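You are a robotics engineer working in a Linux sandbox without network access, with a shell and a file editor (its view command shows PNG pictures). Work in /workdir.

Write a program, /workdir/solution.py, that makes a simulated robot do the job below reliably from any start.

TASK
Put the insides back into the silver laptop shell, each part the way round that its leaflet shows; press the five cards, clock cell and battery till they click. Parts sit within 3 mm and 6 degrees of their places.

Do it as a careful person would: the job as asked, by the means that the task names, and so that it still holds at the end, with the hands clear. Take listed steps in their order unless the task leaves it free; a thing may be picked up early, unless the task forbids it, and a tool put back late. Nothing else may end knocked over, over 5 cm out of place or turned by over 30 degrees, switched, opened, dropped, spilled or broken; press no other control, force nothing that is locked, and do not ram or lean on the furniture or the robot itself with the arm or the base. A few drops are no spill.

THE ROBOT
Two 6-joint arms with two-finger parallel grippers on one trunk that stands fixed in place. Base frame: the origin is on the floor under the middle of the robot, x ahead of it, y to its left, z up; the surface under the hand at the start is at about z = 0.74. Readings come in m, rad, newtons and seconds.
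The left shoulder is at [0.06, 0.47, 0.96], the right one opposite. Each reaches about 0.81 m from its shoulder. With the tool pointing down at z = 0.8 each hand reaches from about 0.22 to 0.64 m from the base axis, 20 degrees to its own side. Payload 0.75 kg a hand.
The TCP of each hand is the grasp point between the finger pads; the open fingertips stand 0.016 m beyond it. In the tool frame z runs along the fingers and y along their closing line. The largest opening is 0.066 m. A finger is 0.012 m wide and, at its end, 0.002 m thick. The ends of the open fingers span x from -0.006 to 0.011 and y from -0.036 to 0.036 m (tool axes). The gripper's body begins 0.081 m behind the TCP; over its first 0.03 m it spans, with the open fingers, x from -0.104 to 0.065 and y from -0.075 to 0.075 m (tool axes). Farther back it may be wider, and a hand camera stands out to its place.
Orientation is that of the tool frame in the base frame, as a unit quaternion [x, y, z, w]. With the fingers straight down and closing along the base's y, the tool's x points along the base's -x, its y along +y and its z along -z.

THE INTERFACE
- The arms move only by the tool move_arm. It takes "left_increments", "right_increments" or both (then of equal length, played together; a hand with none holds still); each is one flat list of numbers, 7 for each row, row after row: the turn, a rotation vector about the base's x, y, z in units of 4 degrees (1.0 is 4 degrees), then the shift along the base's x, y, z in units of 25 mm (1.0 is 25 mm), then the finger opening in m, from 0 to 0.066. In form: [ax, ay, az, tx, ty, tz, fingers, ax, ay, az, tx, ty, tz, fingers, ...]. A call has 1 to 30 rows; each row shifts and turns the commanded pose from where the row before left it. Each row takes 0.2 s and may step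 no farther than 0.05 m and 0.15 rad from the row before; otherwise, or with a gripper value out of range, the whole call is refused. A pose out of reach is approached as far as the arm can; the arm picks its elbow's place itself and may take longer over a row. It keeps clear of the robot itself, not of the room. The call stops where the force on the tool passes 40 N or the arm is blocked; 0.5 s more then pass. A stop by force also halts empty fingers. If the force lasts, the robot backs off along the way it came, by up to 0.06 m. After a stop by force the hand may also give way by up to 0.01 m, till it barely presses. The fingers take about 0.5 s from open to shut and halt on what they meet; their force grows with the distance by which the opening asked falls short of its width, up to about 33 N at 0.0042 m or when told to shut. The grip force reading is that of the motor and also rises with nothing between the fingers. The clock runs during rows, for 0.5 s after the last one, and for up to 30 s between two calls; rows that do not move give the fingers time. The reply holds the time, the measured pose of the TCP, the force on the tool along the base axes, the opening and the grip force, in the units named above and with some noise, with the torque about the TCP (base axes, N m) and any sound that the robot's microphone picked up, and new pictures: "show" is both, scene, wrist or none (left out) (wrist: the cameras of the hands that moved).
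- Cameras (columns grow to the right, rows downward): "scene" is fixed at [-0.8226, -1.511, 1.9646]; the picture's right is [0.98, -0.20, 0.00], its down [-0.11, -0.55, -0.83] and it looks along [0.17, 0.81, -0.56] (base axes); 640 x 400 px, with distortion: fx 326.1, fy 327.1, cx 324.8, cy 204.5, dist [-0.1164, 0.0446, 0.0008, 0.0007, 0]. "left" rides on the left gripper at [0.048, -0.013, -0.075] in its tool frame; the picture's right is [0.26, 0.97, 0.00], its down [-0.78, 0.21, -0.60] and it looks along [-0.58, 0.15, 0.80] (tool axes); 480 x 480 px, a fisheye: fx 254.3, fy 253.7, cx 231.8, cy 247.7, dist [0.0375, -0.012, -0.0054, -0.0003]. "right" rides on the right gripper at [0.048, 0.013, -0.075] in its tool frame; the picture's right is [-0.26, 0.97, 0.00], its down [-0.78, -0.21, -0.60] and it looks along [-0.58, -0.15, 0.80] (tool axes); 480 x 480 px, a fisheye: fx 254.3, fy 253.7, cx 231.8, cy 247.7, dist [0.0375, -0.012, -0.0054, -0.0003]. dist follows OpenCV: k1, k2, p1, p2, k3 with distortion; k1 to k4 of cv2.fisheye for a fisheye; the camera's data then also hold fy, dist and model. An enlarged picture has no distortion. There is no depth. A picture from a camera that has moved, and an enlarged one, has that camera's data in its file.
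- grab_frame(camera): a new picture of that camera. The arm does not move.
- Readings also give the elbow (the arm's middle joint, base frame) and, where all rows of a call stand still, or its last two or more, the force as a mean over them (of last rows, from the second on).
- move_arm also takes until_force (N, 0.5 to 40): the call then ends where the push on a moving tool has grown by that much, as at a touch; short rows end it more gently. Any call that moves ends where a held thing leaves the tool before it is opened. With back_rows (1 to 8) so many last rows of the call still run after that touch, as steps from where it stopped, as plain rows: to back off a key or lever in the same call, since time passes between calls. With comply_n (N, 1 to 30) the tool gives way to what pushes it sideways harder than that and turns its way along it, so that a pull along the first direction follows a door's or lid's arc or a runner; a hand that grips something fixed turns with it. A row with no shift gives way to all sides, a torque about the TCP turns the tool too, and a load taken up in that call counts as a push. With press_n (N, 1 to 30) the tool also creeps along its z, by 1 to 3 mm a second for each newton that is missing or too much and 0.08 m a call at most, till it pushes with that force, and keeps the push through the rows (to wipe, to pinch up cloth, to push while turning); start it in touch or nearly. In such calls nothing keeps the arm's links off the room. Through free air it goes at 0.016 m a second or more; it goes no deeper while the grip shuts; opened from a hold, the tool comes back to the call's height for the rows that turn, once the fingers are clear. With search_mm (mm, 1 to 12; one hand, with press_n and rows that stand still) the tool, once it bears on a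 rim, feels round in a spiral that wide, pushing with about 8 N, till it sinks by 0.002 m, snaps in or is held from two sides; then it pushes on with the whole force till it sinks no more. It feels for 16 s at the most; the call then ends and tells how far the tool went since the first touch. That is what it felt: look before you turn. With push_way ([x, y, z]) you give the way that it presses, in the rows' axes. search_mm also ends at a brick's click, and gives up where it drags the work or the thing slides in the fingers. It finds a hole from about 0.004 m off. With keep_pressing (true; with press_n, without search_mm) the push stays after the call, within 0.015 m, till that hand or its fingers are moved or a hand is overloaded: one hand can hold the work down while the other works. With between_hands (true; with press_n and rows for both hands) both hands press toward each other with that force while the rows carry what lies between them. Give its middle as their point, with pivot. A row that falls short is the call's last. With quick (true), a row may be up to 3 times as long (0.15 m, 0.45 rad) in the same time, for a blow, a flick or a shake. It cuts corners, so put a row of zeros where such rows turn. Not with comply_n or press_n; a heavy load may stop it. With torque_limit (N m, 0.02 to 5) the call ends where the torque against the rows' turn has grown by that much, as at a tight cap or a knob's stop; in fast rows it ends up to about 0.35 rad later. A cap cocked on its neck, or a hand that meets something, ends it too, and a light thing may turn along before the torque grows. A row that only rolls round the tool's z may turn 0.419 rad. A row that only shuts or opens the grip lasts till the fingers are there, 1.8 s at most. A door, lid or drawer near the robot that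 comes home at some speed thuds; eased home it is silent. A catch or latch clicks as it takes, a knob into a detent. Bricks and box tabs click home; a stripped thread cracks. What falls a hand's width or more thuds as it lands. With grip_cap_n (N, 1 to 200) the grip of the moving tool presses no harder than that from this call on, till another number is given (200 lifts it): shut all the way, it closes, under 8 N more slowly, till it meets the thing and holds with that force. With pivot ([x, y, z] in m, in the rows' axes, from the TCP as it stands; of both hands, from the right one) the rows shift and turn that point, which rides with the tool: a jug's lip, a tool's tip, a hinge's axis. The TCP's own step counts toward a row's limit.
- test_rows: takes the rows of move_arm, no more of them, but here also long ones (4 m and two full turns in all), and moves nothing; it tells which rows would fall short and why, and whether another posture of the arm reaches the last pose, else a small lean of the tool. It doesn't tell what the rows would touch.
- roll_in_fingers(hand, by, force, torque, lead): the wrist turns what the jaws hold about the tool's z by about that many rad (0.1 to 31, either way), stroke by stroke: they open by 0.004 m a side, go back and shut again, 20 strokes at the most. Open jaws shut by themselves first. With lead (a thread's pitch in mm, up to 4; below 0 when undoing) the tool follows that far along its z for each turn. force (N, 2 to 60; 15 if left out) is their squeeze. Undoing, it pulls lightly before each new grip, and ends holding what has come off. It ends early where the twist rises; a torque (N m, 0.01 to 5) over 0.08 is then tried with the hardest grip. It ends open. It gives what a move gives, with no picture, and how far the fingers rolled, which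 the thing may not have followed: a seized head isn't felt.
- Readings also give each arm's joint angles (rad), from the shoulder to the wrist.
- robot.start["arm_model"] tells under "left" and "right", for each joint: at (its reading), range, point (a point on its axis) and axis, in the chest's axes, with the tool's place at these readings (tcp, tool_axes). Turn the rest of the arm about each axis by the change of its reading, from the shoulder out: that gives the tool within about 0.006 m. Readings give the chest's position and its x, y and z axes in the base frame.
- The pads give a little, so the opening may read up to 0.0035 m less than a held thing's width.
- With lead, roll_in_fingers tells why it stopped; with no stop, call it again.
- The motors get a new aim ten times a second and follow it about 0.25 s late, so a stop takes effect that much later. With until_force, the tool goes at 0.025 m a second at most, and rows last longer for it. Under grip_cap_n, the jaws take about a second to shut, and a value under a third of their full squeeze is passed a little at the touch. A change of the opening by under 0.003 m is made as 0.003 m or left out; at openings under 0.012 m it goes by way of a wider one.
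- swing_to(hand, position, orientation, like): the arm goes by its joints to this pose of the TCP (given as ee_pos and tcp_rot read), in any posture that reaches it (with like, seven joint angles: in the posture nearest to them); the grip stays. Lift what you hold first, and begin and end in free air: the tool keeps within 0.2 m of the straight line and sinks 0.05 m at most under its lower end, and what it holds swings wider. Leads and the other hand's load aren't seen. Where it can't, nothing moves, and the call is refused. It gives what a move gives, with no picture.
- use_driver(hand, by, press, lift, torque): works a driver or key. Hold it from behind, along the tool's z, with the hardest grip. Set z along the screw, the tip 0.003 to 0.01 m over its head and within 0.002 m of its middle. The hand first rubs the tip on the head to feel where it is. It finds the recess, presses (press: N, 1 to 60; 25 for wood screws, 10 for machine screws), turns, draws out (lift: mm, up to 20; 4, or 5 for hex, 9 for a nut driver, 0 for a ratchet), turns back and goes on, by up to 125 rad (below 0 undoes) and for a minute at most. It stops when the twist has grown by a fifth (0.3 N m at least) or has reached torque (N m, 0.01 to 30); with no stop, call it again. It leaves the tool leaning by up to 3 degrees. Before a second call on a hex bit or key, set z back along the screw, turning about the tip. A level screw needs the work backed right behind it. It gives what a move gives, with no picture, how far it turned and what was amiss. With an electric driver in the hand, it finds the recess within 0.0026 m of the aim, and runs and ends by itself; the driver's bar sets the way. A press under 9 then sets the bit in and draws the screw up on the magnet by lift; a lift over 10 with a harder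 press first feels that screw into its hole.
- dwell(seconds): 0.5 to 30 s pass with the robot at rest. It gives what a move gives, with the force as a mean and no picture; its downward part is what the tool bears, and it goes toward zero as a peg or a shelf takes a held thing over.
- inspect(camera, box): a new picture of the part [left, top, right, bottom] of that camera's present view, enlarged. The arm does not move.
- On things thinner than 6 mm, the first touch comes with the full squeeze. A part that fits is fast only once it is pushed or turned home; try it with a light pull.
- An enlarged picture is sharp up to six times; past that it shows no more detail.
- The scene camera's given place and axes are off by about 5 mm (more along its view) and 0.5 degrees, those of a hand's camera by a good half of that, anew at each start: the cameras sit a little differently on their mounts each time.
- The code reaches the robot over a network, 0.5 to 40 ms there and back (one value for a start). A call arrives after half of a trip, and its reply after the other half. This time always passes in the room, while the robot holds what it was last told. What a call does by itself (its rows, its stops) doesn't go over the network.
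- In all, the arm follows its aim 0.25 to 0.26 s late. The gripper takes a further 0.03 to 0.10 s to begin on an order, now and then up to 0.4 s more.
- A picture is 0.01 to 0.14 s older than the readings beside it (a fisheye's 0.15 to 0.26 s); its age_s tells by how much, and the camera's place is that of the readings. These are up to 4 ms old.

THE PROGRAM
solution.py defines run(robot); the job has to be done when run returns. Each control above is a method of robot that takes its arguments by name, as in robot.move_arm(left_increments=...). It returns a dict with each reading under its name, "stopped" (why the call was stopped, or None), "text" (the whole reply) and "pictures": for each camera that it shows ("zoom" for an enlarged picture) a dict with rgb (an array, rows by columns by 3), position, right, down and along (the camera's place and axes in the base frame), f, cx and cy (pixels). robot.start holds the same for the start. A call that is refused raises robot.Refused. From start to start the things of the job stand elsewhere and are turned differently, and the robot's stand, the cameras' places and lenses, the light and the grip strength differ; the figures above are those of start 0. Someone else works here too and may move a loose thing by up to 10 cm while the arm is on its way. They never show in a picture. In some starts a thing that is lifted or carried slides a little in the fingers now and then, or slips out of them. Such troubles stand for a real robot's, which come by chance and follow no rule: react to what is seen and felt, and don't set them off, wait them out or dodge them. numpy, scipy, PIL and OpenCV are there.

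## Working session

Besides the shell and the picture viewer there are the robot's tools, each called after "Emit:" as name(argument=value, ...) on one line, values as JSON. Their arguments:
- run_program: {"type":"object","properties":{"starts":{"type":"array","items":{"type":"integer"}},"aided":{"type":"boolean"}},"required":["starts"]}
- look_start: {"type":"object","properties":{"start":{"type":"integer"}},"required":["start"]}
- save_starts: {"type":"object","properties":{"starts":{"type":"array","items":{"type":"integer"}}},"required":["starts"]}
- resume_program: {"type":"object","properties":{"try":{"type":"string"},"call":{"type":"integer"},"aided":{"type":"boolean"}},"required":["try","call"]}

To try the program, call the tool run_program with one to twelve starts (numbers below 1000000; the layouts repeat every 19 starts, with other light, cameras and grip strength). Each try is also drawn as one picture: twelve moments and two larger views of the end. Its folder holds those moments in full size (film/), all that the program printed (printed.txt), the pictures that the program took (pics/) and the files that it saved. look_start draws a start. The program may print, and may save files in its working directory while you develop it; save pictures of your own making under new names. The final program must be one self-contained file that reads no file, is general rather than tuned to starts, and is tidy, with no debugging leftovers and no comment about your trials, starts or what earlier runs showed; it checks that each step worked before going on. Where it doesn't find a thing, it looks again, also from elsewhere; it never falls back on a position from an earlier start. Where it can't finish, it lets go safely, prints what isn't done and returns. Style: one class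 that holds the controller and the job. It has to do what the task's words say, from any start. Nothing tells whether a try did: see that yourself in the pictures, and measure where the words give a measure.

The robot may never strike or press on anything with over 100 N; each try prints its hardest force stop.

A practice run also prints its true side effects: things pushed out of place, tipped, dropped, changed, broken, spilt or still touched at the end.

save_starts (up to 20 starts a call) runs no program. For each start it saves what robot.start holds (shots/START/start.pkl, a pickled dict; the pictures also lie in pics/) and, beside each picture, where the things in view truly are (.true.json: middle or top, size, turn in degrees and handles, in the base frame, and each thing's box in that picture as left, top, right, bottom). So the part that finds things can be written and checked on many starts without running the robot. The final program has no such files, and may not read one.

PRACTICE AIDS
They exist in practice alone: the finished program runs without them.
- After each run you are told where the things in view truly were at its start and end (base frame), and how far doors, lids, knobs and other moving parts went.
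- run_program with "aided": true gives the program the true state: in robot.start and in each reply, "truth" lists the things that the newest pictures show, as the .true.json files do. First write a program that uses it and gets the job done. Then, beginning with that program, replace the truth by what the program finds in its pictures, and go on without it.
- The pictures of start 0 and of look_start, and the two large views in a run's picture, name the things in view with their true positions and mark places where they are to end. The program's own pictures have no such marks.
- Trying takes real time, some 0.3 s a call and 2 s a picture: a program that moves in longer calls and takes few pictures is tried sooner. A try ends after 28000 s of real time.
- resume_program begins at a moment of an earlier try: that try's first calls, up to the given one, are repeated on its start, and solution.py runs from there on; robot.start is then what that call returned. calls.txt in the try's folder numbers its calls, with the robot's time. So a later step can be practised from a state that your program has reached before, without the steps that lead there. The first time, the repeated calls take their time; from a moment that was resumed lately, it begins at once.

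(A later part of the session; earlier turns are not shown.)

```bash
cd /workdir; cat src/c_vision.py
```

```text
# Seeing. A view is an undistorted picture with its camera's pose; its fourth channel tells what is not hidden.

def project(view, points):
    local = apply(inverse(view.camera), points)
    return local[..., :2] / np.maximum(local[..., 2:], 1e-4) * view.focal + view.centre


def sample(image, pixels):
    pixels = np.clip(pixels, -9, 9999).astype(np.float32)
    return cv2.remap(image, pixels[..., 0], pixels[..., 1], cv2.INTER_LINEAR)


def tones(rgb):
    return np.log(np.asarray(rgb, np.float32) + 14)


def daylight(image, before):
    """How far the tones of the mat lie from its own colour; `before` where too little of it shows."""
    red, green, blue = np.moveaxis(image[::3, ::3, :3], 2, 0)
    mat = (blue - red > .25) & (green - red > .12) & (green > 4.3)
    return np.median(image[::3, ::3, :3][mat], 0) - tones(COLOURS['mat']) if mat.mean() > .15 else before


def make_view(picture, camera, light):
    image = np.dstack([tones(picture['rgb']), np.ones(picture['rgb'].shape[:2], np.float32)])
    return SimpleNamespace(image=image, camera=camera, focal=picture['f'], centre=np.array([picture['cx'], picture['cy']]),
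                           light=daylight(image, light))


def hide(view, bodies):
    """The view with convex bodies, given by their corners, marked as hiding what lies behind them."""
    mask = np.ones(view.image.shape[:2], np.uint8)
    for body in bodies:
        depth = apply(inverse(view.camera), body)[:, 2:] - .015
        ahead = depth[:, 0] > 0
        if ahead.any():
            cuts = body[ahead, None] + (body[~ahead] - body[ahead, None]) * depth[ahead, None] / (depth[ahead, None] - depth[~ahead])
            outline = project(view, np.vstack([body[ahead], cuts.reshape(-1, 3)]))
            cv2.fillConvexPoly(mask, cv2.convexHull(np.int32(np.clip(outline, -3e4, 3e4))), 0)
    image = view.image.copy()
    image[..., 3] *= mask
    return SimpleNamespace(**{**vars(view), 'image': image})


def cast(eye, points):
    """Where the rays from the eye through the points meet the plane z = 0."""
    return eye[:2] + (points[..., :2] - eye[:2]) * eye[2] / np.maximum(eye[2] - points[..., 2:], 1e-3)


def paint(solids, eye, origin, size, step):
    """The face seen at each cell of the plane z = 0: 2 i + 1 on top of solid i, 2 i + 2 on its side, else 0."""
    faces = np.zeros(np.ceil(size[::-1] / step).astype(int) + 1, np.int16)
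    levels = sorted({z for solid in solids for z in (solid.low, solid.high)})

    def fill(points, face):
        outline = np.rint((cast(eye, points) - origin) / step * 8).astype(np.int32)
        cv2.fillConvexPoly(faces, cv2.convexHull(outline), face, shift=3)

    for below, above in zip(levels[:1] + levels, levels):
        for index, solid in enumerate(solids):
            if solid.low <= below < above <= solid.high:
                fill(np.vstack([level(solid, below), level(solid, above)]), 2 * index + 2)
        for index, solid in enumerate(solids):
            if solid.high == above:
                fill(level(solid, above), 2 * index + 1)
    return faces


def edges(solids):
    """Start, end and solid of all level edges, and whether each is an upper one."""
    rings = [(index, level(solid, z), z == solid.high) for index, solid in enumerate(solids) for z in dict.fromkeys((solid.high, solid.low))]
    return (np.vstack([ring for _, ring, _ in rings]), np.vstack([np.roll(ring, -1, 0) for _, ring, _ in rings]),
            np.concatenate([[index] * len(ring) for index, ring, _ in rings]),
            np.concatenate([[upper] * len(ring) for _, ring, upper in rings]))


PROFILE = 4


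def match_edges(solids, place, view, step, reach):
    """For points on the visible edges: how well the picture agrees at each shift across the edge, in steps."""
    start, end, owner, upper = edges(solids)
    length = norm(end - start)
    ends = np.cumsum(length)
    at = np.arange(step, ends[-1], np.clip(ends[-1] / 1200, 2 * step, 7 * step))
    edge = np.searchsorted(ends, at)
    share = 1 - (ends[edge] - at) / length[edge]
    points = start[edge] + (end - start)[edge] * share[:, None]
    normals = np.cross(unit(end - start), UP)[edge]
    eye = apply(inverse(place), view.camera[:3, 3])
    keep = sample(view.image[..., 3], project(view, apply(place, points))[None])[0] > .99
    keep &= (upper[edge] | (((eye - points) * normals).sum(1) > 0)) & (norm(eye - points) < 2.5 * (eye[2] - points[:, 2]))
    if keep.sum() < 8:
        return None
    edge, share, points, normals = edge[keep], share[keep], points[keep], normals[keep]
    spots = cast(eye, points)
    origin = spots.min(0) - (PROFILE + 3) * step
    faces = paint(solids, eye, origin, np.ptp(spots, axis=0) + (2 * PROFILE + 6) * step, step / 3)
    fine = np.arange(-3 * PROFILE - 3, 3 * PROFILE + 4)
    cells = np.rint((spots - origin)[:, None] * 3 / step + fine[:, None] * normals[:, None, :2]).astype(int)
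    faces = faces[cells[..., 1], cells[..., 0]]
    keep = (faces[:, 3 * PROFILE + 1] - 1) // 2 == owner[edge]
    if keep.sum() < 8:
        return None
    edge, share, points, normals, spots, faces = (values[keep] for values in (edge, share, points, normals, spots, faces))

    pixel = np.median(norm(eye - points)) / view.focal
    image = cv2.GaussianBlur(view.image, (0, 0), max(.5, .7 * step / pixel))
    shifts = np.arange(-reach - PROFILE, reach + PROFILE + 1)
    line = np.c_[spots, np.zeros(len(spots))][:, None] + shifts[:, None] * normals[:, None] * step
    real = np.mean([sample(image, project(view, apply(place, line + np.cross(normals, UP)[:, None] * step * side)))
                    for side in (-1, 0, 1)], 0)
    palette = tones([(0, 0, 0)] + [np.multiply(COLOURS[solid.colour], shade) for solid in solids for shade in (1, .45)])
    drawn = palette[faces]
    tops = faces[:, 3:-3:3] % 2 == 1
    light = np.median((real[:, reach:-reach, :3] - drawn[:, 3:-3:3])[tops], 0) if tops.any() else np.zeros(3)
    tint = light - view.light - np.mean(light - view.light)
    drawn += light - tint * max(0, 1 - .12 / (norm(tint) + 1e-6))
    mirrors = np.array([False] + [solid.colour == 'metal' for solid in solids for _ in SIDES])[faces]
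    sheen = palette[faces] + (np.median(real[:, :reach + 2, :3].mean(2), 1)[:, None] - palette[faces].mean(2))[..., None]
    drawn = np.where(mirrors[..., None], sheen, drawn)
    drawn = np.where(((faces == 0) | mirrors & (faces % 2 == 0))[..., None], real[:, -3:, :3].mean(1)[:, None], drawn)
    drawn = gaussian_filter1d(drawn, 2.6, axis=1)[:, 3:-3:3]

    taper = np.hanning(2 * PROFILE + 2)[1:-1]
    expected = np.diff(drawn, axis=1)
    found = sliding_window_view(np.diff(real[..., :3], axis=1), 2 * PROFILE, axis=1)
    contrast = np.einsum('ntc,ntc,t->n', expected, expected, taper)[:, None]
    energy = np.einsum('nkct,nkct,t->nk', found, found, taper)
    scores = np.einsum('ntc,nkct,t->nk', expected, found, taper) / np.sqrt((contrast + 1e-6) * (energy + .03 * contrast + 4e-4))
    clear = sliding_window_view(real[..., 3], 2 * PROFILE + 1, axis=1)[..., 1:-1].min(2) > .95
    keep = clear[:, reach] & (contrast[:, 0] > np.where(mirrors.any(1), .003, .012))
    depth = eye[2] - points[:, 2:]
    pull = (normals + UP * ((points - eye) * normals).sum(1)[:, None] / depth) * eye[2] / depth / step
    return SimpleNamespace(scores=(scores * clear)[keep], rows=np.c_[pull, np.cross(points, pull)][keep], owner=owner[edge][keep],
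                           edge=edge[keep], share=share[keep], points=points[keep]) if keep.sum() >= 8 else None


def pick_peaks(scores, expected, spread):
    """The best shift near the expected one in each row of scores, and its score."""
    reach, rows = scores.shape[1] // 2, np.arange(len(scores))
    before, middle, after = scores[:, :-2], scores[:, 1:-1], scores[:, 2:]
    shifts = np.arange(1 - reach, reach) + np.clip((after - before) / np.maximum(4 * middle - 2 * before - 2 * after, 1e-6), -.5, .5)
    peaks = np.where((middle >= before) & (middle > after), np.maximum(middle, 0), 0)
    best = np.argmax(peaks ** 3 / (1 + ((shifts - expected[:, None]) / spread) ** 2), 1)
    return shifts[rows, best], peaks[rows, best]


def best_slide(scores, rows, doubt):
    """The shift and turn in the plane, out of a lattice of them, that brings the most edges into agreement."""
    reach = scores.shape[1] // 2
    span = np.minimum(reach / np.maximum(np.percentile(np.abs(rows), 90, axis=0), 1e-9), 2.5 * doubt)
    lattice = np.mgrid[-1:1:13j, -1:1:13j, 0:1, 0:1, 0:1, -1:1:9j].reshape(6, -1).T * span
    shifts = np.clip(np.rint(lattice @ rows.T).astype(int), -reach - 1, reach + 1)
    gains = np.pad(np.maximum(scores, 0) ** 3, ((0, 0), (1, 1)))
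    return lattice[np.argmax(gains[np.arange(len(rows)), shifts + reach + 1].sum(1) - np.square(lattice / doubt).sum(1) / 2)]


def fit(solids, guess, views, doubt, error=4 * MM):
    """Fits a shape's pose to its edges in the views. `doubt` is the guess's spread along and about its own axes."""
    finest = max(.2 * MM, min(1.25 * apply(inverse(guess), view.camera[:3, 3])[2] / view.focal for view in views))
    coarsest = max(error / 8, finest)
    steps = np.geomspace(coarsest, finest, int(np.log(coarsest / finest) / np.log(2.2) + 1.9))
    place, prior = guess, np.diag(1 / np.square(doubt))
    for stage, step in enumerate([coarsest, *steps[1:], finest]):
        matches = [match for view in views for match in [match_edges(solids, place, view, step, 6 if stage else 10)] if match]
        if not matches:
            return SimpleNamespace(pose=guess, quality=0, count=0, information=np.zeros((6, 6)))
        scores, rows, owner = (np.concatenate([getattr(match, key) for match in matches]) for key in ('scores', 'rows', 'owner'))
        back = difference(inverse(place) @ guess, np.eye(4))
        change = np.zeros(6) if stage else best_slide(scores, rows, np.array(doubt))
        for spread in (3, 3, 2, 2, 1.5, 1, .8, .8):
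            shifts, peaks = pick_peaks(scores, rows @ change, spread)
            weights = np.clip(2 * peaks - .7, 0, 1) / (1 + ((shifts - rows @ change) / spread) ** 2) ** 2 / (2 + len(rows) / 100)
            information = rows.T * weights @ rows
            change = np.linalg.solve(information + prior, rows.T * weights @ shifts + prior @ back)
        place = place @ nudged(np.eye(4), change)
    agrees = (peaks > .55) & (np.abs(shifts - rows @ change) < 1.8)
    weights = 1 / np.sqrt(np.bincount(owner)[owner] + 4)
    return SimpleNamespace(pose=place, quality=agrees @ weights / weights.sum(), count=agrees.sum(), information=information)


def refit(solids, guess, views, doubt, error=4 * MM):
    """A fit that, as long as it comes out poor, is begun anew from beside the guess."""
    best = fit(solids, guess, views, doubt, error)
    score = 1.45 * best.quality * best.count
    for x, y in ((1, 0), (-1, 0), (0, 1), (0, -1)):
        if best.quality < .75:
            again = fit(solids, guess @ flat(.7 * error * x, .7 * error * y, 0), views, doubt, error / 2)
            if again.quality * again.count > score:
                best, score = again, again.quality * again.count
    return best


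def doubts(kind, shift, height, tilt, yaw):
    """The spread of a guess. The round cell shows no turn, and a plate on edge shows little of its height and tilt."""
    if 'upright' in kind:
        shift, height, tilt = shift + .002, height / 5, tilt / 5
    return [shift, shift, height, tilt, tilt, .001 if 'cell' in kind else yaw]


def marking(view, solid, place):
    """How widely the tones on top of a solid differ."""
    points = np.linspace(.05, .82, 24)[:, None, None] * footprint([solid], .004) + UP * solid.high
    shades = sample(view.image, project(view, apply(place, points)))
    return np.ptp(np.percentile(shades[shades[..., 3] > .99, 1], (3, 97))) if shades[..., 3].max() > .99 else 0


def handedness(view, place):
    """How much more a hinge looks like the right one than like the left one, in standard deviations."""
    x, y = MM * np.array(np.meshgrid(np.arange(-15, 16), np.arange(-17, 18)))
    image = hide(view, [apply(place, corners([solid])) for solid in SHAPES['hinge'][1:]]).image
    image = cv2.GaussianBlur(image, (0, 0), .4 * MM * view.focal / norm(view.camera[:3, 3] - place[:3, 3]))
    image = sample(image, project(view, apply(place, np.dstack([x, y, 0 * x + .002]))))
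    seen = cv2.erode(np.float32(image[..., 3] > .99), np.ones((3, 3)))
    fine, coarse = (cv2.GaussianBlur(image[..., 1] * seen, (0, 0), size) / (cv2.GaussianBlur(seen, (0, 0), size) + 1e-6)
                    for size in (.7, 2.5))
    pattern = np.vstack([-MOTTLING[::-1, ::-1], np.zeros((7, 15)), MOTTLING]) * seen[1::2, 1::2]
    return (np.tanh((fine - coarse) / .015)[1::2, 1::2] * pattern).sum() / (np.linalg.norm(pattern) + 1e-6)


SHINY = ('silver', 'steel', 'metal', 'chrome', 'brass', 'black', 'soot')
HUES = np.float32([[1 / 3, 1, 0], [1 / 3, -1, -1], [1 / 3, 0, 1]])


def survey(view, centre, half, step):
    """The view on a level square round a point: how much each cell is like each colour, the light taken from the mat."""
    line = np.arange(-half, half, step)
    image = cv2.GaussianBlur(view.image, (0, 0), max(.3, .4 * step * view.focal / norm(view.camera[:3, 3] - centre)))
    image = sample(image, project(view, centre + np.dstack([*np.meshgrid(line, line), np.zeros((len(line), len(line)))])))
    seen = image[..., 3] > .99
    features = (image[..., :3] - view.light) @ HUES
    likeness = {}
    for name, colour in COLOURS.items():
        hue = tones(colour) @ HUES
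        apart = (features - hue) / np.float32([.3 if name in SHINY else .22, *(.06 + .12 * norm(hue[1:])) * np.array([1, 1.3])])
        likeness[name] = np.float16(seen / (1 + np.square(apart).sum(2) / 5) ** 2)
    likeness[''] = np.maximum(likeness['mat'], likeness['pink'])
    return SimpleNamespace(likeness=likeness, seen=seen, origin=centre - (half, half, 0), step=step)


def discount(plan, eye, things):
    """Makes what a survey shows of known things count as background."""
    solids = join(moved(thing.solids, flat(0, 0, -plan.origin[2]) @ thing.pose) for thing in things)
    cells = len(plan.seen)
    faces = paint(solids, eye - UP * plan.origin[2], plan.origin[:2], np.full(2, cells * plan.step), plan.step)[:cells, :cells]
    colours = np.array([-1] + [list(COLOURS).index(solid.colour) for solid in solids for _ in SIDES])[faces]
    known = np.max([np.float32(plan.likeness[name]) * cv2.dilate(np.uint8(colours == index), np.ones((5, 5)))
                    for index, name in enumerate(COLOURS)], 0)
    for name in COLOURS:
        plan.likeness[name] *= np.where(known > 0, np.clip(.25 + 3 * (plan.likeness[name] - known), .25, 1), 1)
    plan.likeness[''] = np.maximum(plan.likeness[''], np.float16(known))


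@cache
def stencils(kind, step):
    """For each turn of a shape and each of its colours: plus where the colour should be, minus round about."""
    solids = SHAPES[kind]
    radius = norm(corners(solids)[:, :2]).max()
    cells = 2 * int(radius / step + 4.5) + 1
    middle = (4 * cells - 1) / 2
    faces = paint(solids, UP * 99, np.full(2, -middle * step / 4), np.full(2, cells * step), step / 4)[:4 * cells, :4 * cells]
    names = np.array([''] + [solid.colour for solid in solids for _ in SIDES])[faces]
    around = cv2.dilate(np.uint8(faces > 0), np.ones((25, 25))) > 0
    areas = {name: around & (names == name) for name in sorted(set(names.flat)) if (names == name).sum() > 16 * 14}
    shares = np.sqrt([area.sum() for area in areas.values()])
    weights = np.dstack([area / area.sum() - .7 * (around & ~area) / (around & ~area).sum() for area in areas.values()])
    weights = 16 * weights.astype(np.float32)
    yaws = np.linspace(0, 360, 4 * int(radius / step * .7 + 1), endpoint=False) if 'cell' not in kind else [0.]
    turned = (cv2.warpAffine(weights, cv2.getRotationMatrix2D((middle, middle), -yaw, 1), weights.shape[:2]) for yaw in yaws)
    turned = [cv2.split(cv2.resize(stencil, (cells, cells), interpolation=cv2.INTER_AREA)) for stencil in turned]
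    return list(areas), shares / shares.sum(), np.radians(yaws), turned


def search(kind, plan, count=2):
    """The places in a survey that look most like a kind of thing, as (score, x, y, yaw)."""
    radius = norm(corners(SHAPES[kind])[:, :2]).max()
    shrink = max(1, int(np.sqrt(radius * .7 * MM) / 2.2 / plan.step + .5))
    step = plan.step * shrink
    names, shares, yaws, turned = stencils(kind, round(step, 5))
    size = len(plan.likeness['']) // shrink
    layers = [np.float32(plan.likeness[name][:size * shrink, :size * shrink]) for name in names]
    layers = [np.pad(cv2.resize(layer, (size, size), interpolation=cv2.INTER_AREA), len(turned[0][0]) // 2) for layer in layers]
    scores = np.array([sum(share * np.log(.08 + np.maximum(cv2.matchTemplate(layer, stencil, cv2.TM_CCORR), 0))
                           for layer, stencil, share in zip(layers, stencil_set, shares)) for stencil_set in turned])
    best, found = np.exp(scores.max(0)), []
    for _ in range(count):
        row, column = np.unravel_index(best.argmax(), best.shape)
        found.append((best[row, column], *(plan.origin[:2] + np.array([column, row]) * step + (step - plan.step) / 2),
                      yaws[scores[:, row, column].argmax()]))
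        cv2.circle(best, (int(column), int(row)), int(radius / step * .7), -1, -1)
    return found
```

```bash
cd /workdir; cat src/m_motion.py src/n_look.py
```

```text
WIDEST = .066
TABLE = .74
TIP = pose((.003, 0, .0165))
LENS = {'left': np.array([.045, -.013, -.0915]), 'right': np.array([.045, .013, -.0915])}
LANDMARKS = MM * np.array([(-115, 80, 8), (110, 85, 8), (-115, -25, 8), (135, -90, 8), (55, -80, 8), (45, 45, 8), (-80, -95, 8)])
POSTURES = (0, 5), (0, -20), (0, 42), (70, 18), (140, -8), (-70, 30), (-140, -8), (0, 30), (35, 42)
ERROR_SPREAD = np.r_[np.tile([.02, .01, .01, .04, .04, .04, .003, .003, .003, .006, .006, .006], 2), .1, .1, .001, .0002, .0002, .2]
SWEEP = (.29, .13), (.48, .11), (.67, .11), (.67, .32), (.48, .32), (.29, .32), (.29, .53), (.48, .53), (.67, .53)
# Points of the gripper that have to keep before the face of the robot's stand, or above its top and the arms' bases on it.
BULK = MM * np.array([*product((-105, 55), (-20, 20), (-110, -134, -158)), *product((-24, 21), (-65, 65), (-35, -78, -121))])
STAND, STAND_TOP, BASE_TOP = .181, .845, .891
TUCKED = .3, 1.85, 0, 1
PARKED = {hand: pose((.3, SHOULDER[hand][1], .93), tool_axes(0)) for hand in HANDS}


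class LaptopAssembler:
    """Puts the parts back into the laptop. A step that does not work out raises a RuntimeError and is tried anew."""

    def __init__(self, robot):
        self.robot = robot
        self.reading = robot.start
        self.troubles = RuntimeError, ValueError, cv2.error, robot.Refused
        self.offsets = {hand: np.zeros(6) for hand in HANDS}
        self.mount = {hand: np.eye(4) for hand in HANDS}
        self.optics = {hand: (picture['f'], (picture['cx'], picture['cy']), self.lens(hand, picture))
                       for hand in HANDS for picture in [robot.start['pictures'][hand]]}
        self.table = TABLE
        self.shell = SimpleNamespace(kind='shell', solids=SHAPES['shell'], pose=None)
        self.parts = []
        for kind, base, x, y, z, yaw in STEPS:
            base = next(thing for thing in (self.shell, *self.parts) if thing.kind == base)
            self.parts.append(SimpleNamespace(kind=kind, solids=SHAPES[kind], pose=None, base=base, placed=False, clicked=False,
                                              trouble='its turn did not come', lying=None, shunned=[], misses=0,
                                              home=flat(x * MM, y * MM, z * MM, yaw * DEG)))
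        self.clutter = []
        self.mat = None
        self.barred = []
        self.tried_berths = []
        self.dropped = set()
        self.clicks = 0
        self.held = {hand: None for hand in HANDS}
        self.light = {hand: 0 for hand in HANDS}
        self.blur = {hand: 5 * MM for hand in HANDS}
        self.opening = {hand: WIDEST for hand in HANDS}
        self.aim = {hand: self.joints(hand) + slack(hand, self.joints(hand))[0] for hand in HANDS}

    # Moving. All poses are those of the point between the fingertips.

    def joints(self, hand):
        rough = np.array(self.reading[hand + '_joint angles'])[[0, 1, 3, 4, 5, 6]] * MIRROR[hand]
        tool = pose(self.reading[hand + '_ee_pos'], Rotation.from_quat(self.reading[hand + '_tcp_rot']).as_matrix())
        fine = backward(hand, tool, rough)
        return fine if np.abs(fine - rough).max() < .03 else rough

    def tip(self, hand):
        return forward(hand, self.joints(hand) + self.offsets[hand])[0] @ TIP

    def solve(self, hand, tip, near=None):
        return backward(hand, tip @ inverse(TIP), near) - self.offsets[hand]

    def line(self, hand, goals, pace, start=None, near=None):
        """Joint angles along straight lines through the goals, one set for each row."""
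        start, path = (self.tip(hand), [self.joints(hand)]) if start is None else (start, [near])
        for goal in goals:
            step = difference(goal, start)
            count = int(max(norm(step[:3]) / pace, norm(step[3:]) / min(.11, 10 * pace))) + 1
            for share in np.arange(1, count + 1) / count:
                path.append(self.solve(hand, nudged(start, step * share), path[-1]))
                if np.isnan(path[-1]).any():
                    raise RuntimeError('out of reach')
            start = goal
        return path[1:]

    def play(self, hand, path, push=None, opening=None, wait=0, free=True, **options):
        """Follows joint angles, aiming ahead by the joints' sag and friction and by the force to push with."""
        if opening is not None:
            self.opening[hand] = float(np.clip(opening, 0, WIDEST))
        start = before = self.joints(hand)
        sense, aims = np.zeros(6), []
        for q, force in zip(path, np.broadcast_to(np.zeros(3) if push is None else push, (len(path), 3))):
            sense = np.clip(sense + (q - before) / .0007, -1, 1)
            sag, band = slack(hand, q)
            aims.append(q + sag + band * sense + force @ forward(hand, q)[1][:3] / STIFFNESS)
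            before = q
        stopped = self.send(hand, aims + [aims[-1] if aims else self.aim[hand]] * wait, options)
        q = self.joints(hand)
        sag, band = slack(hand, q)
        if free and not stopped:
            slid = (q - start) * sense > .0015
            lead = self.aim[hand] - q - sag
            self.aim[hand] = self.aim[hand] + .7 * (np.where(slid, band * sense, np.clip(lead, -band, band)) - lead)
        return stopped

    def send(self, hand, aims, options):
        rows, before = [], forward(hand, self.aim[hand])[0]
        for aim in aims:
            after = forward(hand, aim)[0]
            step = difference(after, before)
            count = int(max(norm(step[:3]) / .048, norm(step[3:]) / .145)) + 1
            rows += [[*step[3:] / count / (4 * DEG), *step[:3] / count / .025, self.opening[hand]]] * count
            before = after
        for first in range(0, len(rows), 30):
            increments = [float(value) for row in rows[first:first + 30] for value in row]
            self.reading = self.robot.move_arm(**{hand + '_increments': increments}, **options)
            self.clicks += any(sound in self.reading['text'] for sound in ('snap', 'click'))
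            if self.reading['stopped']:
                self.aim[hand] = self.joints(hand)
                if self.held[hand] and 'left the tool' in self.reading['stopped']:
                    self.lose(hand)
                return self.reading['stopped']
        self.aim[hand] = aims[-1]

    def move(self, hand, *goals, pace=.02, **options):
        return self.play(hand, self.line(hand, goals, pace), **options)

    def steering(self, hand, goal):
        """What the held part, or else the fingertips, lack to a goal in x, y, z and turn, and the joint steps for each of these.
        The shoulder does the upright part, and the wrist, which has the least friction, the rest."""
        place = self.tip(hand) @ self.held[hand].place if self.held[hand] else self.tip(hand)
        tool, jacobian = forward(hand, self.joints(hand) + self.offsets[hand])
        jacobian[:3] += np.cross(jacobian[3:].T, (place - tool)[:3, 3]).T
        steps, rows = np.eye(6)[:, [1, 3, 4, 5]], [0, 1, 2, 5]
        return difference(goal, place)[rows], steps @ np.linalg.inv((jacobian @ steps)[rows])

    def bearing(self, hand):
        """The upward force that the shoulder feels, its own friction included."""
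        force = np.array(self.reading.get(hand + '_mean force', self.reading[hand + '_ft_force']))
        lever = apply(self.tip(hand), (0, 0, -HAND)) - SHOULDER[hand]
        return force[2] - lever[2] * (force[:2] @ lever[:2]) / (lever[:2] @ lever[:2])

    def hover(self, hand, tip):
        """Comes down slowly to a pose; gives the bearing beyond which the hand can be taken to touch something."""
        self.move(hand, tip, pace=.004, wait=2)
        heavy = self.held[hand] and HANDLING[self.held[hand].part.kind].squeeze > 50
        return np.clip(self.bearing(hand), 0 if heavy else 2.2, 4) + 2.5

    def lower(self, hand, goal, stop, rim, touch):
        """Lets the hand down to a height over a goal, or till it touches, and gives the height reached.
        It is lined up with the goal by the time that it passes the height of a rim."""
        patience = 5
        for _ in range(40):
            miss, steps = self.steering(hand, goal)
            height = -miss[2]
            if height < stop + .4 * MM or self.bearing(hand) > touch:
                break
            sink = min(height - stop, max(1.1 * MM, (height - (rim if height > rim - 1.5 * MM else max(stop, 0))) / 2))
            if height < rim - 1.5 * MM and self.held[hand]:
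                miss *= 0
            elif patience and rim < height < rim + 2.5 * MM and norm(miss[:2]) + .02 * abs(miss[3]) > .45 * MM:
                sink, patience = 0, patience - 1
            self.send(hand, [self.aim[hand] + steps @ (miss * (.7, .7, 0, .7) - (0, 0, sink, 0))] * 3, {})
            if "robot's body" in self.reading['text']:
                self.barred.append(self.tip(hand))
                raise RuntimeError('the arm would meet the robot')
        return height

    def hop(self, hand, goal, rise):
        """Lifts the hand a little and leaves it ready to come down toward a goal."""
        miss, steps = self.steering(hand, goal)
        aim = self.aim[hand] + steps @ (miss * (1, 1, 0, 1) + (0, 0, rise, 0))
        over = aim + steps[:, 2] * 1.5 * MM - 2 * slack(hand, self.joints(hand))[1] * (0, 1, 0, 0, 0, 0)
        self.send(hand, [over, over, (over + aim) / 2, aim, aim, aim], {})

    def headroom(self, hand, tips):
        """How far the gripper keeps from the robot's own stand, as a share of a safe distance."""
        x, y, z = np.moveaxis(apply(tips, BULK), -1, 0)
        top = np.where(np.abs(y - SHOULDER[hand][1]) < .06, BASE_TOP, STAND_TOP)
        return np.minimum(np.maximum((x - STAND) / .02, (z - top) / .04).min(-1), 1)

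    def allowed(self, hand, tips, margin=.02):
        """Whether the arm reaches poses with its gripper clear of the table and of the robot's own stand."""
        free = self.headroom(hand, tips) > 0
        for tip in self.barred:
            free &= (norm((tips - tip)[..., :3, 3]) > .04) | (norm(norm((tips - tip)[..., :3, :3])) > .3)
        lowest = (tips[..., 2, :3] @ BODY.T).min(-1) + tips[..., 2, 3]
        return free & (lowest > self.table + .022) & (leeway(self.solve(hand, tips)) > margin)

    def ceiling(self, points, reach):
        """A height that is safely above all that lies within reach of some points."""
        tops = [apply(thing.pose, corners(thing.solids))[:, 2].max() for thing in self.things(*self.clutter)
                if norm(points[..., :2] - thing.pose[:2, 3]).min() < reach]
        top = max(tops, default=self.table)
        return top + np.clip(.6 * (top - self.table), .018, .035)

    def bulk(self, hand, tips):
        """Points of a hand and of its load at some poses."""
        hold = self.held[hand]
        load = [apply(hold.place, corners(hold.part.solids))] if hold else []
        return apply(tips, np.vstack([gripper(self.opening[hand]), *load]))

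    def brushes(self, hand, tips):
        """Whether a hand or its load would come near the leaflet at some poses."""
        return clearance(self.bulk(hand, tips), [thing for thing in self.clutter if thing.kind == 'leaflet']) < .012

    def raised(self, hand, tip, height):
        """A pose with the hand and its load above a height, drawn in as far as the arm's reach needs."""
        rise = max(0, height - self.bulk(hand, tip)[:, 2].min())
        inward = unit((SHOULDER[hand] - tip[:3, 3]) * (1, 1, 0))
        for back in np.arange(0, .15, .005):
            goal = shifted(tip, UP * rise + inward * back)
            if leeway(self.solve(hand, goal)) > -.01:
                return goal
        return tip

    def arc(self, hand, start, goal, first, height):
        """Joint angles along a straight line above a height, with the wrist turning the way that its joints allow."""
        last = self.solve(hand, goal)
        if np.isnan(last).any():
            raise RuntimeError('out of reach')
        count = int(max(norm(goal[:3, 3] - start[:3, 3]) / .035, np.abs(last - first).max() / .12)) + 1
        path = []
        for share in np.arange(1, count + 1) / count:
            q = first + share * (last - first)
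            axes = forward(hand, q + self.offsets[hand])[0][:3, :3]
            straight = self.solve(hand, self.raised(hand, pose(start[:3, 3] + share * (goal - start)[:3, 3], axes), height), q)
            path.append(straight if leeway(straight) > -.01 else q)
        return path

    def crossing(self, hand, start, goal, first, height):
        """An arc or, where the leaflet stands in its way, three of them by way of poses with the arm drawn in."""
        path = self.arc(hand, start, goal, first, height)
        if self.brushes(hand, np.array([forward(hand, q + self.offsets[hand])[0] @ TIP for q in path])).any():
            stops = [self.raised(hand, forward(hand, np.r_[q[0], TUCKED, q[5]])[0] @ TIP, height) for q in (first, path[-1])]
            path = [first]
            for before, after in pairwise([start, *stops, goal]):
                path += self.arc(hand, before, after, path[-1], height)
        return path

    def travel(self, hand, goal, **options):
        """Takes a hand to a pose, above everything on the table and with the other hand out of the way."""
        other = HANDS[hand == 'left']
        if norm(self.tip(other)[:2, 3] - goal[:2, 3]) < .36 and norm(self.tip(other)[:3, 3] - PARKED[other][:3, 3]) > .05:
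            self.travel(other, PARKED[other])
        start = self.tip(hand)
        step = difference(goal, start)
        if norm(step[:2]) < .012 and norm(step[3:]) < .15:
            return self.move(hand, goal, **options)
        hold = self.held[hand]
        reach = .12 + (norm(corners(hold.part.solids)).max() if hold else .08)
        height = max(self.table + (.042 if hold else .075), self.ceiling(np.linspace(start[:2, 3], goal[:2, 3], 20), reach))
        first, last = (self.raised(hand, tip, height) for tip in (start, goal))
        path = self.line(hand, [first, first], .015) if first[2, 3] > start[2, 3] else []
        path += self.crossing(hand, first, last, path[-1] if path else self.joints(hand), height)
        path += self.line(hand, [last, goal], .015, last, path[-1]) if last[2, 3] > goal[2, 3] else []
        if self.play(hand, path, **options):
            raise RuntimeError('the %s arm was stopped on its way' % hand)

    # Looking.

    def lens(self, hand, picture):
        """The pose of a picture's camera relative to the fingertips, before calibration."""
        axes = np.transpose([picture['right'], picture['down'], picture['along']])
        return pose(LENS[hand], forward(hand, self.joints(hand))[0][:3, :3].T @ axes)

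    def snapshot(self, hand, point, size):
        """An enlarged view round a point from where the hand is now."""
        (focal, centre, lens), tip = self.optics[hand], self.tip(hand)
        ray = apply(inverse(tip @ self.mount[hand] @ lens), point)
        half = np.clip(focal * np.arctan(size / 2 / norm(ray)), 45, 200)
        middle = centre + unit(ray[:2]) * focal * np.arctan2(norm(ray[:2]), ray[2])
        middle = np.clip(middle, half, 480 - half)
        picture = self.robot.inspect(camera=hand, box=[int(edge) for edge in (*(middle - half), *(middle + half))])['pictures']['zoom']
        joints, given = self.joints(hand), self.lens(hand, picture)
        view = make_view(picture, tip @ self.mount[hand] @ given, self.light[hand])
        vars(view).update(hand=hand, joints=joints, given=given, point=point, size=size)
        self.light[hand] = view.light
        return hide(view, fingers(tip, self.reading[hand + '_finger_gap'], self.blur[hand]))

    def look(self, point, size, hands=HANDS, distance=.12, wish=None, tilt=.15):
        """Moves a hand's camera over a point and takes a view. `wish` is a heading, from straight out, and a lean."""
        options, floor = [], max(self.table + .058, self.ceiling(point, .16) - .015)
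        for hand in hands:
            outward = np.arctan2(*(point - SHOULDER[hand])[1::-1])
            wished = tool_axes(outward + wish[0] * DEG, wish[1] * DEG) if wish else None
            for heading in outward + np.radians([0, 35, -35, 70, -70, 105, -105, 140, -140]):
                for lean in np.radians([-20, -8, 5, 18, 30, 42]):
                    axes = tool_axes(heading, lean)
                    ray = axes @ (-np.sin(tilt), 0, np.cos(tilt))
                    tip = point - axes @ LENS[hand] - ray * max(distance, size * .9)
                    tip = pose(tip + ray / ray[2] * max(0, floor - tip[2]), axes)
                    if self.allowed(hand, tip, .05) and not self.brushes(hand, tip[None])[0]:
                        travel = norm(self.solve(hand, tip) - self.joints(hand))
                        options.append((norm(turn_vector(axes @ wished.T)) if wish else np.arccos(-ray[2]) + .1 * travel, hand, tip))
        if not options:
            raise RuntimeError('no place to look from')
        _, hand, tip = min(options, key=lambda option: option[0])
        self.travel(hand, tip, wait=3, opening=WIDEST)
        return self.snapshot(hand, point, size)

    def find_shell(self, hand):
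        """A first view of the whole shell, and the shell's pose in it."""
        for x, y in ((.39, .04), (.45, -.1), (.45, .18), (.3, 0)):
            point = np.array([x, y, self.table + .006])
            view = self.look(point, .42, [hand], tilt=.1)
            fits = [fit(SHAPES['shell'], flat(x, y, self.table, yaw + half), [view], [.02] * 3 + [.06] * 3, .025)
                    for _, x, y, yaw in search('shell', survey(view, point, .33, .003), 3) for half in (0, np.pi)]
            best = max(fits, key=lambda found: found.quality * found.count)
            if best.quality > .65 and best.count > 120:
                return view, best
        raise RuntimeError('the shell was not found')

    def calibrate(self):
        """Finds the shell, the joints' offsets and the cameras' mounts from views of the shell in many postures."""
        sightings, errors = [], np.zeros(30)
        for hand in HANDS:
            sightings.append(self.find_shell(hand))
            origin = self.shell.pose if hand != HANDS[0] else flat(*sightings[0][1].pose[:2, 3], TABLE, yaw_of(sightings[0][1].pose))
            errors = self.adjust(sightings, errors * (np.arange(30) < 24), origin)
            marks = apply(self.shell.pose, LANDMARKS)
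            marks = marks[np.argsort(norm(marks - SHOULDER[hand]))]
            for mark, wish in zip(marks[[1, 0, 2, 3, 0, 1, 0, 4, 2]], POSTURES):
                view = self.look(mark, .16, [hand], wish=wish)
                found = fit(SHAPES['shell'], self.shell.pose, [view], [.005] * 3 + [.02] * 3, 3 * MM + 2.5 * self.blur[hand])
                if found.quality > .65 and found.count > 80:
                    sightings.append((view, found))
                    errors = self.adjust(sightings, errors, origin)
                    self.blur[hand] = max(.5 * MM, .65 * self.blur[hand])
            if self.blur[hand] > .6 * MM:
                raise RuntimeError('the %s arm could not be calibrated' % hand)

    def adjust(self, sightings, errors, origin):
        """Solves for both arms' joint offsets and camera mounts and for the shell's shift from `origin`."""
        measured = []
        for view, found in sightings:
            camera = inverse(found.pose) @ view.camera
            focus = pose(camera[:3, 3] - camera[:3, 2] * camera[2, 3] / camera[2, 2])
            lever = np.eye(6)
            lever[:3, 3:] = np.cross(focus[:3, 3], np.eye(3))
            spread = lever @ np.linalg.inv(found.information + np.eye(6)) @ lever.T + np.diag([.3 * MM] * 3 + [.0015] * 3) ** 2
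            measured.append((view, inverse(camera) @ focus, inverse(focus), np.linalg.inv(np.linalg.cholesky(spread))))

        def unpack(values, hand):
            first, place = 12 * HANDS.index(hand), pose(LENS[hand])
            return values[first:first + 6], nudged(place, values[first + 6:first + 12]) @ inverse(place)

        def misses(values):
            arms, shell = {hand: unpack(values, hand) for hand in HANDS}, inverse(nudged(origin, values[24:]))
            return np.concatenate([values / ERROR_SPREAD] + [
                weight @ difference(back @ shell @ forward(view.hand, view.joints + arms[view.hand][0])[0] @ TIP
                                    @ arms[view.hand][1] @ view.given @ focus, np.eye(4))
                for view, focus, back, weight in measured])

        errors = least_squares(misses, errors, loss='soft_l1', f_scale=2, x_scale=.001, ftol=1e-4).x
        for hand in HANDS:
            self.offsets[hand], self.mount[hand] = unpack(errors, hand)
        self.shell.pose = nudged(origin, errors[24:])
        self.table = self.shell.pose[2, 3]
        return errors
```

```bash
cd /workdir; cat src/o_find.py src/p_plan.py src/z_job.py
```

```text
    # Finding the parts.

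    def things(self, *without):
        """Everything that is known to lie on the table."""
        without = [*without, *(hold.part for hold in self.held.values() if hold)]
        return [thing for thing in (self.shell, *self.parts, *self.clutter)
                if thing.pose is not None and all(thing is not other for other in without)]

    def assembly(self, base, without=None):
        """A thing and all the parts that it holds."""
        return [base] + join(self.assembly(part, without) for part in self.parts
                             if part.base is base and part.placed and part is not without)

    def masked(self, views, part, *others):
        """The views without what stands higher than a part, and without the brackets that could be taken for its edges."""
        top = self.middle(part)[2] + MM
        bodies = [apply(thing.pose, corners([solid])) for thing in self.things(part, *others, *self.clutter)
                  for solid in thing.solids[thing.kind in ('shell', 'board'):]
                  if thing.pose[2, 3] + solid.high > top or thing is self.shell and solid.colour == part.solids[0].colour]
        return [hide(view, bodies) for view in views]

    def recognise(self, kind, guess, views, error, method=fit):
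        """The best fit of a kind of part near a guess, whichever way round it lies."""
        doubt, fits = doubts(kind, error, .004, .1 if FALLEN.get(kind, kind) in ('pipe', *self.dropped) else .03, .1), []
        for name in [name for name in FALLEN if FALLEN[name] == FALLEN.get(kind)] or [kind]:
            length, width, _ = np.ptp(corners(SHAPES[name]), axis=0)
            alike = name in EQUAL_TURNS or name in FALLEN or 'upright' in name
            for yaw in range(0, 180 if alike else 360, 90 if abs(length - width) < .0045 and 'cell' not in name else 180):
                fits.append(method(SHAPES[name], guess @ flat(0, 0, 0, yaw * DEG), views, doubt, error))
                fits[-1].kind = name
        return max(fits, key=lambda found: found.quality + .02 * (found is fits[0]))

    def spot(self, part, views):
        """Seeks a part in wide views, passing over the places where other parts are known to be.
        The cell is too small there for its edges to be fitted, and goes by its colours alone."""
        candidates = [(*candidate, view) for view in views for candidate in search(part.kind, view.plan)]
        alike = PINCHES if part.kind in FALLEN else THIN if part.kind in THIN else [part.kind]
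        others, tiny = [other for other in self.things(part) if other.kind in alike], 'cell' in part.kind
        tried, best = [other.pose[:2, 3] for other in others], None
        for score, x, y, yaw, view in sorted(candidates, key=lambda candidate: -candidate[0]):
            if score < .27 or best and score < best.score or len(tried) > len(others) + 5:
                break
            if any(norm(spot - (x, y)) < .02 for spot in tried) or cv2.pointPolygonTest(self.mat, (x, y), True) < -.06:
                continue
            tried.append(np.array([x, y]))
            point, eye = np.array([x, y, view.point[2]]), view.camera[:3, 3]
            near = sorted((other for other in views if np.abs(project(other, point) - 240).max() < 220),
                          key=lambda other: unit(point - other.camera[:3, 3])[2])[:3]
            under = self.surface(point, part)
            for z in (self.table + PEDESTAL, under) if part.kind in THIN and under > self.table else (under,):
                guess = flat(*(eye + (point - eye) * (eye[2] - z - part.solids[0].high) / (eye[2] - point[2]))[:2], z, yaw)
                found = SimpleNamespace(pose=guess, quality=1) if tiny else self.recognise(part.kind, guess, near, .005)
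                found.score = score * min(1, found.quality / .75)
                if found.quality > .45 and (not best or (found.score, found.quality) > (best.score, best.quality)):
                    best = found
        if best and best.score > (.6 if tiny else .27 if best.quality > .8 else .36):
            part.pose = best.pose
            return True
        return False

    def surface(self, point, *without):
        """The height of whatever lies under a point."""
        heights = self.table + np.arange(0, .03, .001)
        free = clearance(np.array([[(*point[:2], z)] for z in heights]), self.things(*without)) > 0
        return heights[np.argmax(free)]

    def overview(self, x, y, size=.38):
        view = self.look(np.array([x, y, self.table + .008]), size, [HANDS[int(y < 0)]], tilt=0)
        view.plan = survey(view, view.point, size / 2, .001)
        discount(view.plan, view.camera[:3, 3], self.assembly(self.shell))
        return view

    def sweep(self):
        """Looks over the whole table and finds the parts that are not in their places."""
        views = [self.overview(x, y * side) for side in SIDES for x, y in SWEEP]
        self.chart(views)
        loose = [(part, part.pose) for part in self.parts if not part.placed and not part.lying]
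        for part, _ in loose:
            part.pose = None
        for part, before in sorted(loose, key=lambda pair: -self.span(pair[0])):
            if not self.spot(part, views):
                part.pose = before
        return views

    def chart(self, views):
        """Finds the mat, the pink pads and the leaflet."""
        step, origin = .004, np.array([.1, -.8])
        shares, total = np.zeros((2, 400, 400)), np.full((400, 400), 1e-9)
        for view in views:
            plan = survey(view, np.array([.9, 0, self.table]), .8, step)
            ground = np.dstack([*np.meshgrid(*(origin[:, None] + np.arange(400) * step)), np.full((400, 400), self.table)])
            weight = plan.seen * unit(ground - view.camera[:3, 3])[..., 2] ** 16
            shares += weight * [plan.likeness['mat'], plan.likeness['pink']]
            total += weight

        def patches(mask, size):
            mask = cv2.morphologyEx(np.uint8(mask), cv2.MORPH_OPEN, np.ones((size, size)))
            outlines = cv2.findContours(mask, cv2.RETR_EXTERNAL, cv2.CHAIN_APPROX_SIMPLE)[0]
            return [origin + outline[:, 0] * step for outline in outlines if cv2.contourArea(outline) > 200]

        def thing(kind, outline, slabs):
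            outline = cv2.convexHull(np.float32(outline))[:, 0] / MM
            solids = join(prism(outline + (back, 0), 0, high, 'white') for back, high in slabs)
            return SimpleNamespace(kind=kind, solids=solids, pose=flat(0, 0, self.table))

        mat, pink = shares / total > .35
        self.mat = cv2.convexHull(np.float32(np.vstack(patches(mat, 7))))
        inside = cv2.fillConvexPoly(np.zeros((400, 400), np.uint8), np.int32((self.mat - origin) / step), 1) > 0
        pink = cv2.morphologyEx(np.uint8(pink & inside), cv2.MORPH_CLOSE, np.ones((5, 5))) > 0
        high = PEDESTAL / MM if all(part.placed for part in self.parts if part.kind in THIN) else 5.5
        self.clutter = [thing('pad', cv2.boxPoints(cv2.minAreaRect(np.float32(outline))), [(0, high)]) for outline in patches(pink, 3)]
        self.clutter += [thing('leaflet', outline, [(.3 * high - 12, high) for high in range(40, 360, 40)])
                         for outline in patches(inside & ~mat & ~pink & (total > 1e-6), 17) if outline[:, 0].min() > .6]

    # Planning.

    def strain(self, hand, tips, blind=False):
        """How awkward poses are for an arm and for its camera; infinite where it cannot take them."""
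        above = flat(0, 0, .03) @ tips
        spare = np.minimum(leeway(self.solve(hand, tips)), leeway(self.solve(hand, above)) + .05)
        slant = np.arccos(tips[..., 2, :3] @ unit(LENS[hand]))
        cost = .08 / np.maximum(spare, .01) + np.square(np.maximum(0, slant / DEG - 40) / 15) + 5 * np.square(1 - self.headroom(hand, tips))
        return np.where((spare > .05) & (blind | (slant < 63 * DEG)) & self.allowed(hand, tips), cost, np.inf)

    def crowding(self, part, place, options):
        """The cost of each grip on a part at a place, from the room that the fingers have there."""
        room = clearance(apply(place, options.points), self.things(part))
        return np.where(room > .1 * MM, .8 * MM / (np.maximum(room, 0) + .5 * MM), np.inf)

    def strains(self, places, options):
        """The strain by place, hand and grip."""
        return np.stack([self.strain(hand, places[..., None, :, :] @ options.tips, options.rough) for hand in HANDS], -2)

    def efforts(self, part, place, options):
        return self.strains(place, options) + self.crowding(part, place, options)

    def giving(self, part, home, options):
        """The cost by hand and grip of putting a part in its place. A fallen one is to be tipped over instead, which takes
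        a grip that leans far back, best at the end that goes up; the jack always goes over toward its own x."""
        if part.kind not in FALLEN:
            return self.efforts(part, part.base.pose @ home, options)
        back = options.tips[:, :3, 0]
        able = (back[:, 2] > .38) & ((back[:, 0] < -.5) | (FALLEN[part.kind] != 'jack'))
        return np.tile(np.where(able, 7 - 12 * back[:, 2] + 40 * (back * options.tips[:, :3, 3]).sum(1), np.inf), (2, 1))

    def free_places(self, part):
        """Poses where a part could be put down for a while, on the mat or on the shell's floor."""
        spots = [(x, y, 0) for x in np.arange(-.45, .46, .03) for y in np.arange(-.33, .34, .03) if abs(x) > .2 or abs(y) > .14]
        spots += [(x, y, .004) for x in np.arange(-.16, .17, .02) for y in np.arange(-.093, .1, .0155)]
        spots = [spot for spot in spots for x, y, _ in [apply(self.shell.pose, spot)]
                 if .245 < x < .68 and cv2.pointPolygonTest(self.mat, (x, y), True) > .045]
        places = self.shell.pose @ np.array([flat(*spot, yaw * DEG) for spot in spots for yaw in range(0, 360, 30)])
        points = apply(places, footprint(part.solids, max(.008, norm(corners(part.solids)).max() / 5))) - UP * .02
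        fittings = SimpleNamespace(solids=self.shell.solids[1:], pose=self.shell.pose)
        free = clearance(points, [fittings, *self.things(part, self.shell)]) > .007
        return places[free & ((np.repeat(np.array(spots)[:, 2], 12) > 0) | (clearance(points, [self.shell]) > .007))]

    def tow_path(self, part, place):
        return np.array([nudged(part.pose, difference(place, part.pose) * share) for share in (.15, .4, .7, 1)])

    def tow_places(self, part):
        """Poses that a part can be dragged to in a straight line."""
        paths = np.array([self.tow_path(part, nudged(part.pose, (x, y, 0, 0, 0, yaw * DEG))) for x in np.arange(-.14, .03, .02)
                          for y in np.arange(-.24, .25, .03) for yaw in range(-60, 61, 15)])
        points = apply(paths, footprint(part.solids, .02)) - UP * .02
        return paths[clearance(points, self.things(part)).min(1) > .006, -1]

    def route(self, part, options, taking, away=None):
        """The cheapest next leg of a part's way: a hand, a grip, and the place to put it down at (None for its own).
        With `away` it is only to be put aside, far from that point."""
        rough, homes = options.rough[0], [part.home @ flat(0, 0, 0, yaw * DEG) for yaw in EQUAL_TURNS.get(part.kind, [0])]
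        thin = FALLEN.get(part.kind, part.kind) in THIN
        aside, towed, detour = rough or away is not None, rough and part.kind in TOWING, 6 if thin else 3
        costs = taking + np.array([self.giving(part, home, options) for home in homes]) + (np.inf if aside else 0)
        turned, hand, grip = np.unravel_index(costs.argmin(), costs.shape)
        best = SimpleNamespace(cost=costs.min(), hand=HANDS[hand], grip=grip, relay=None, home=homes[turned])
        places = [] if best.cost < detour + 2 else self.tow_places(part) if towed else self.free_places(part)
        if away is not None:
            places = places[(norm(places[:, :3, 3] - away) > .27) & (places[:, 2, 3] < self.table + .002)]
        if len(places):
            later = grips(part.kind)
            giving = np.min([self.giving(part, home, later) for home in homes], 0)
            giving = np.minimum(giving, 8 if aside and np.isfinite(giving).any() else np.inf) + later.costs
            hopes = np.concatenate([(self.strains(some, options) + taking).min((1, 2)) + (self.strains(some, later) + giving).min((1, 2))
                                    for some in np.array_split(places, len(places) // 40 + 1)])
            for count, index in enumerate(np.argsort(hopes)[:300]):
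                if hopes[index] + detour >= best.cost or count > 20 and best.relay is not None:
                    break
                place = places[index]
                costs = taking + self.efforts(part, shifted(place, UP * 1.5 * MM * thin), options)
                cost = costs.min() + (self.efforts(part, place, later) + giving).min() + detour
                if cost < best.cost:
                    hand, grip = np.unravel_index(costs.argmin(), costs.shape)
                    best = SimpleNamespace(cost=cost, hand=HANDS[hand], grip=grip, relay=place)
        best.tip, best.width, best.rough, best.towed = options.tips[best.grip], options.widths[best.grip], rough, towed
        return best

    def plan(self, part, away=None):
        """How to take a part and where to, if at all. One that cannot be pinched well is first brought nearer with a rough grip."""
        for rough in (False, True):
            options = grips(part.kind, rough)
            taking = self.efforts(part, part.pose, options) + options.costs
            taking += sum(2.5 * np.exp(-np.square(options.tips - tip).sum((1, 2)) / .2) for tip in part.shunned)
            keep = np.flatnonzero(np.isfinite(taking).any(0))
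            if len(keep):
                options = SimpleNamespace(**{key: values[keep] for key, values in vars(options).items()})
                leg = self.route(part, options, taking[:, keep], away)
                if np.isfinite(leg.cost):
                    return leg

    # The job.

    def done(self, part):
        return part.placed and (part.clicked or part.kind not in CLICKING)

    def let_go(self):
        """Puts down whatever is held, where it was taken from, and lifts the hands."""
        for hand in HANDS:
            with suppress(*self.troubles):
                if self.held[hand]:
                    self.put_down(hand, self.held[hand].part.pose)
            with suppress(*self.troubles):
                if self.held[hand]:
                    self.release(hand)
                elif self.tip(hand)[2, 3] < self.table + .04:
                    self.withdraw(hand)

    def recover(self, part):
        """After a setback: frees the hands and looks how things stand."""
        self.let_go()
        with suppress(*self.troubles):
            home = (part.base.pose @ part.home)[:3, 3]
            self.follow_shell((self.shell.pose[:3, 3] + 2 * home) / 3)
            if part.pose is not None and not part.lying and norm(part.pose[:2, 3] - home[:2]) < .008:
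                self.inspect(part)

    def work_on(self, part):
        """Goes on with one part until it is done or has had too many setbacks."""
        setbacks, (attempts, patience) = 0, (32, 8) if part.kind in PLATES or part.lying else (10, 4)
        for _ in range(attempts):
            try:
                if part.placed and setbacks != 2:
                    self.press(part)
                else:
                    part.trouble = 'it would not go into its place'
                    self.clear_place(part)
                    self.pair_off(part)
                    self.locate(part)
                    (self.coax if part.kind in PLATES else self.fetch)(part)
            except self.troubles as trouble:
                part.trouble, setbacks = str(trouble), setbacks + 1
                self.recover(part)
            if self.done(part) or setbacks >= patience or part.pose is None:
                return

    def review(self):
        """Looks again at the parts that are neither latched nor covered."""
        for part in self.parts:
            if part.placed and part.kind not in (*CLICKING, *sum(UNDER.values(), [])):
                part.trouble = 'it has not stayed in its place'
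                with suppress(*self.troubles):
                    self.inspect(part)

    def assemble(self):
        self.calibrate()
        for _ in range(3):
            self.sweep()
            for part in self.parts:
                if not self.done(part) and all(other.placed for other in self.parts if other.kind in UNDER.get(part.kind, [])):
                    if part.kind == 'caddy':
                        self.sweep()
                    self.work_on(part)
            self.review()
            if all(map(self.done, self.parts)):
                break

    def run(self):
        try:
            self.assemble()
        except self.troubles as trouble:
            print('The work broke off: %s.' % trouble)
        self.let_go()
        for hand in HANDS:
            with suppress(*self.troubles):
                self.travel(hand, PARKED[hand], opening=WIDEST)
        for part in self.parts:
            if not self.done(part):
                print('Not done: the %s (%s).' % (part.kind, part.trouble))


def run(robot):
    LaptopAssembler(robot).run()
```

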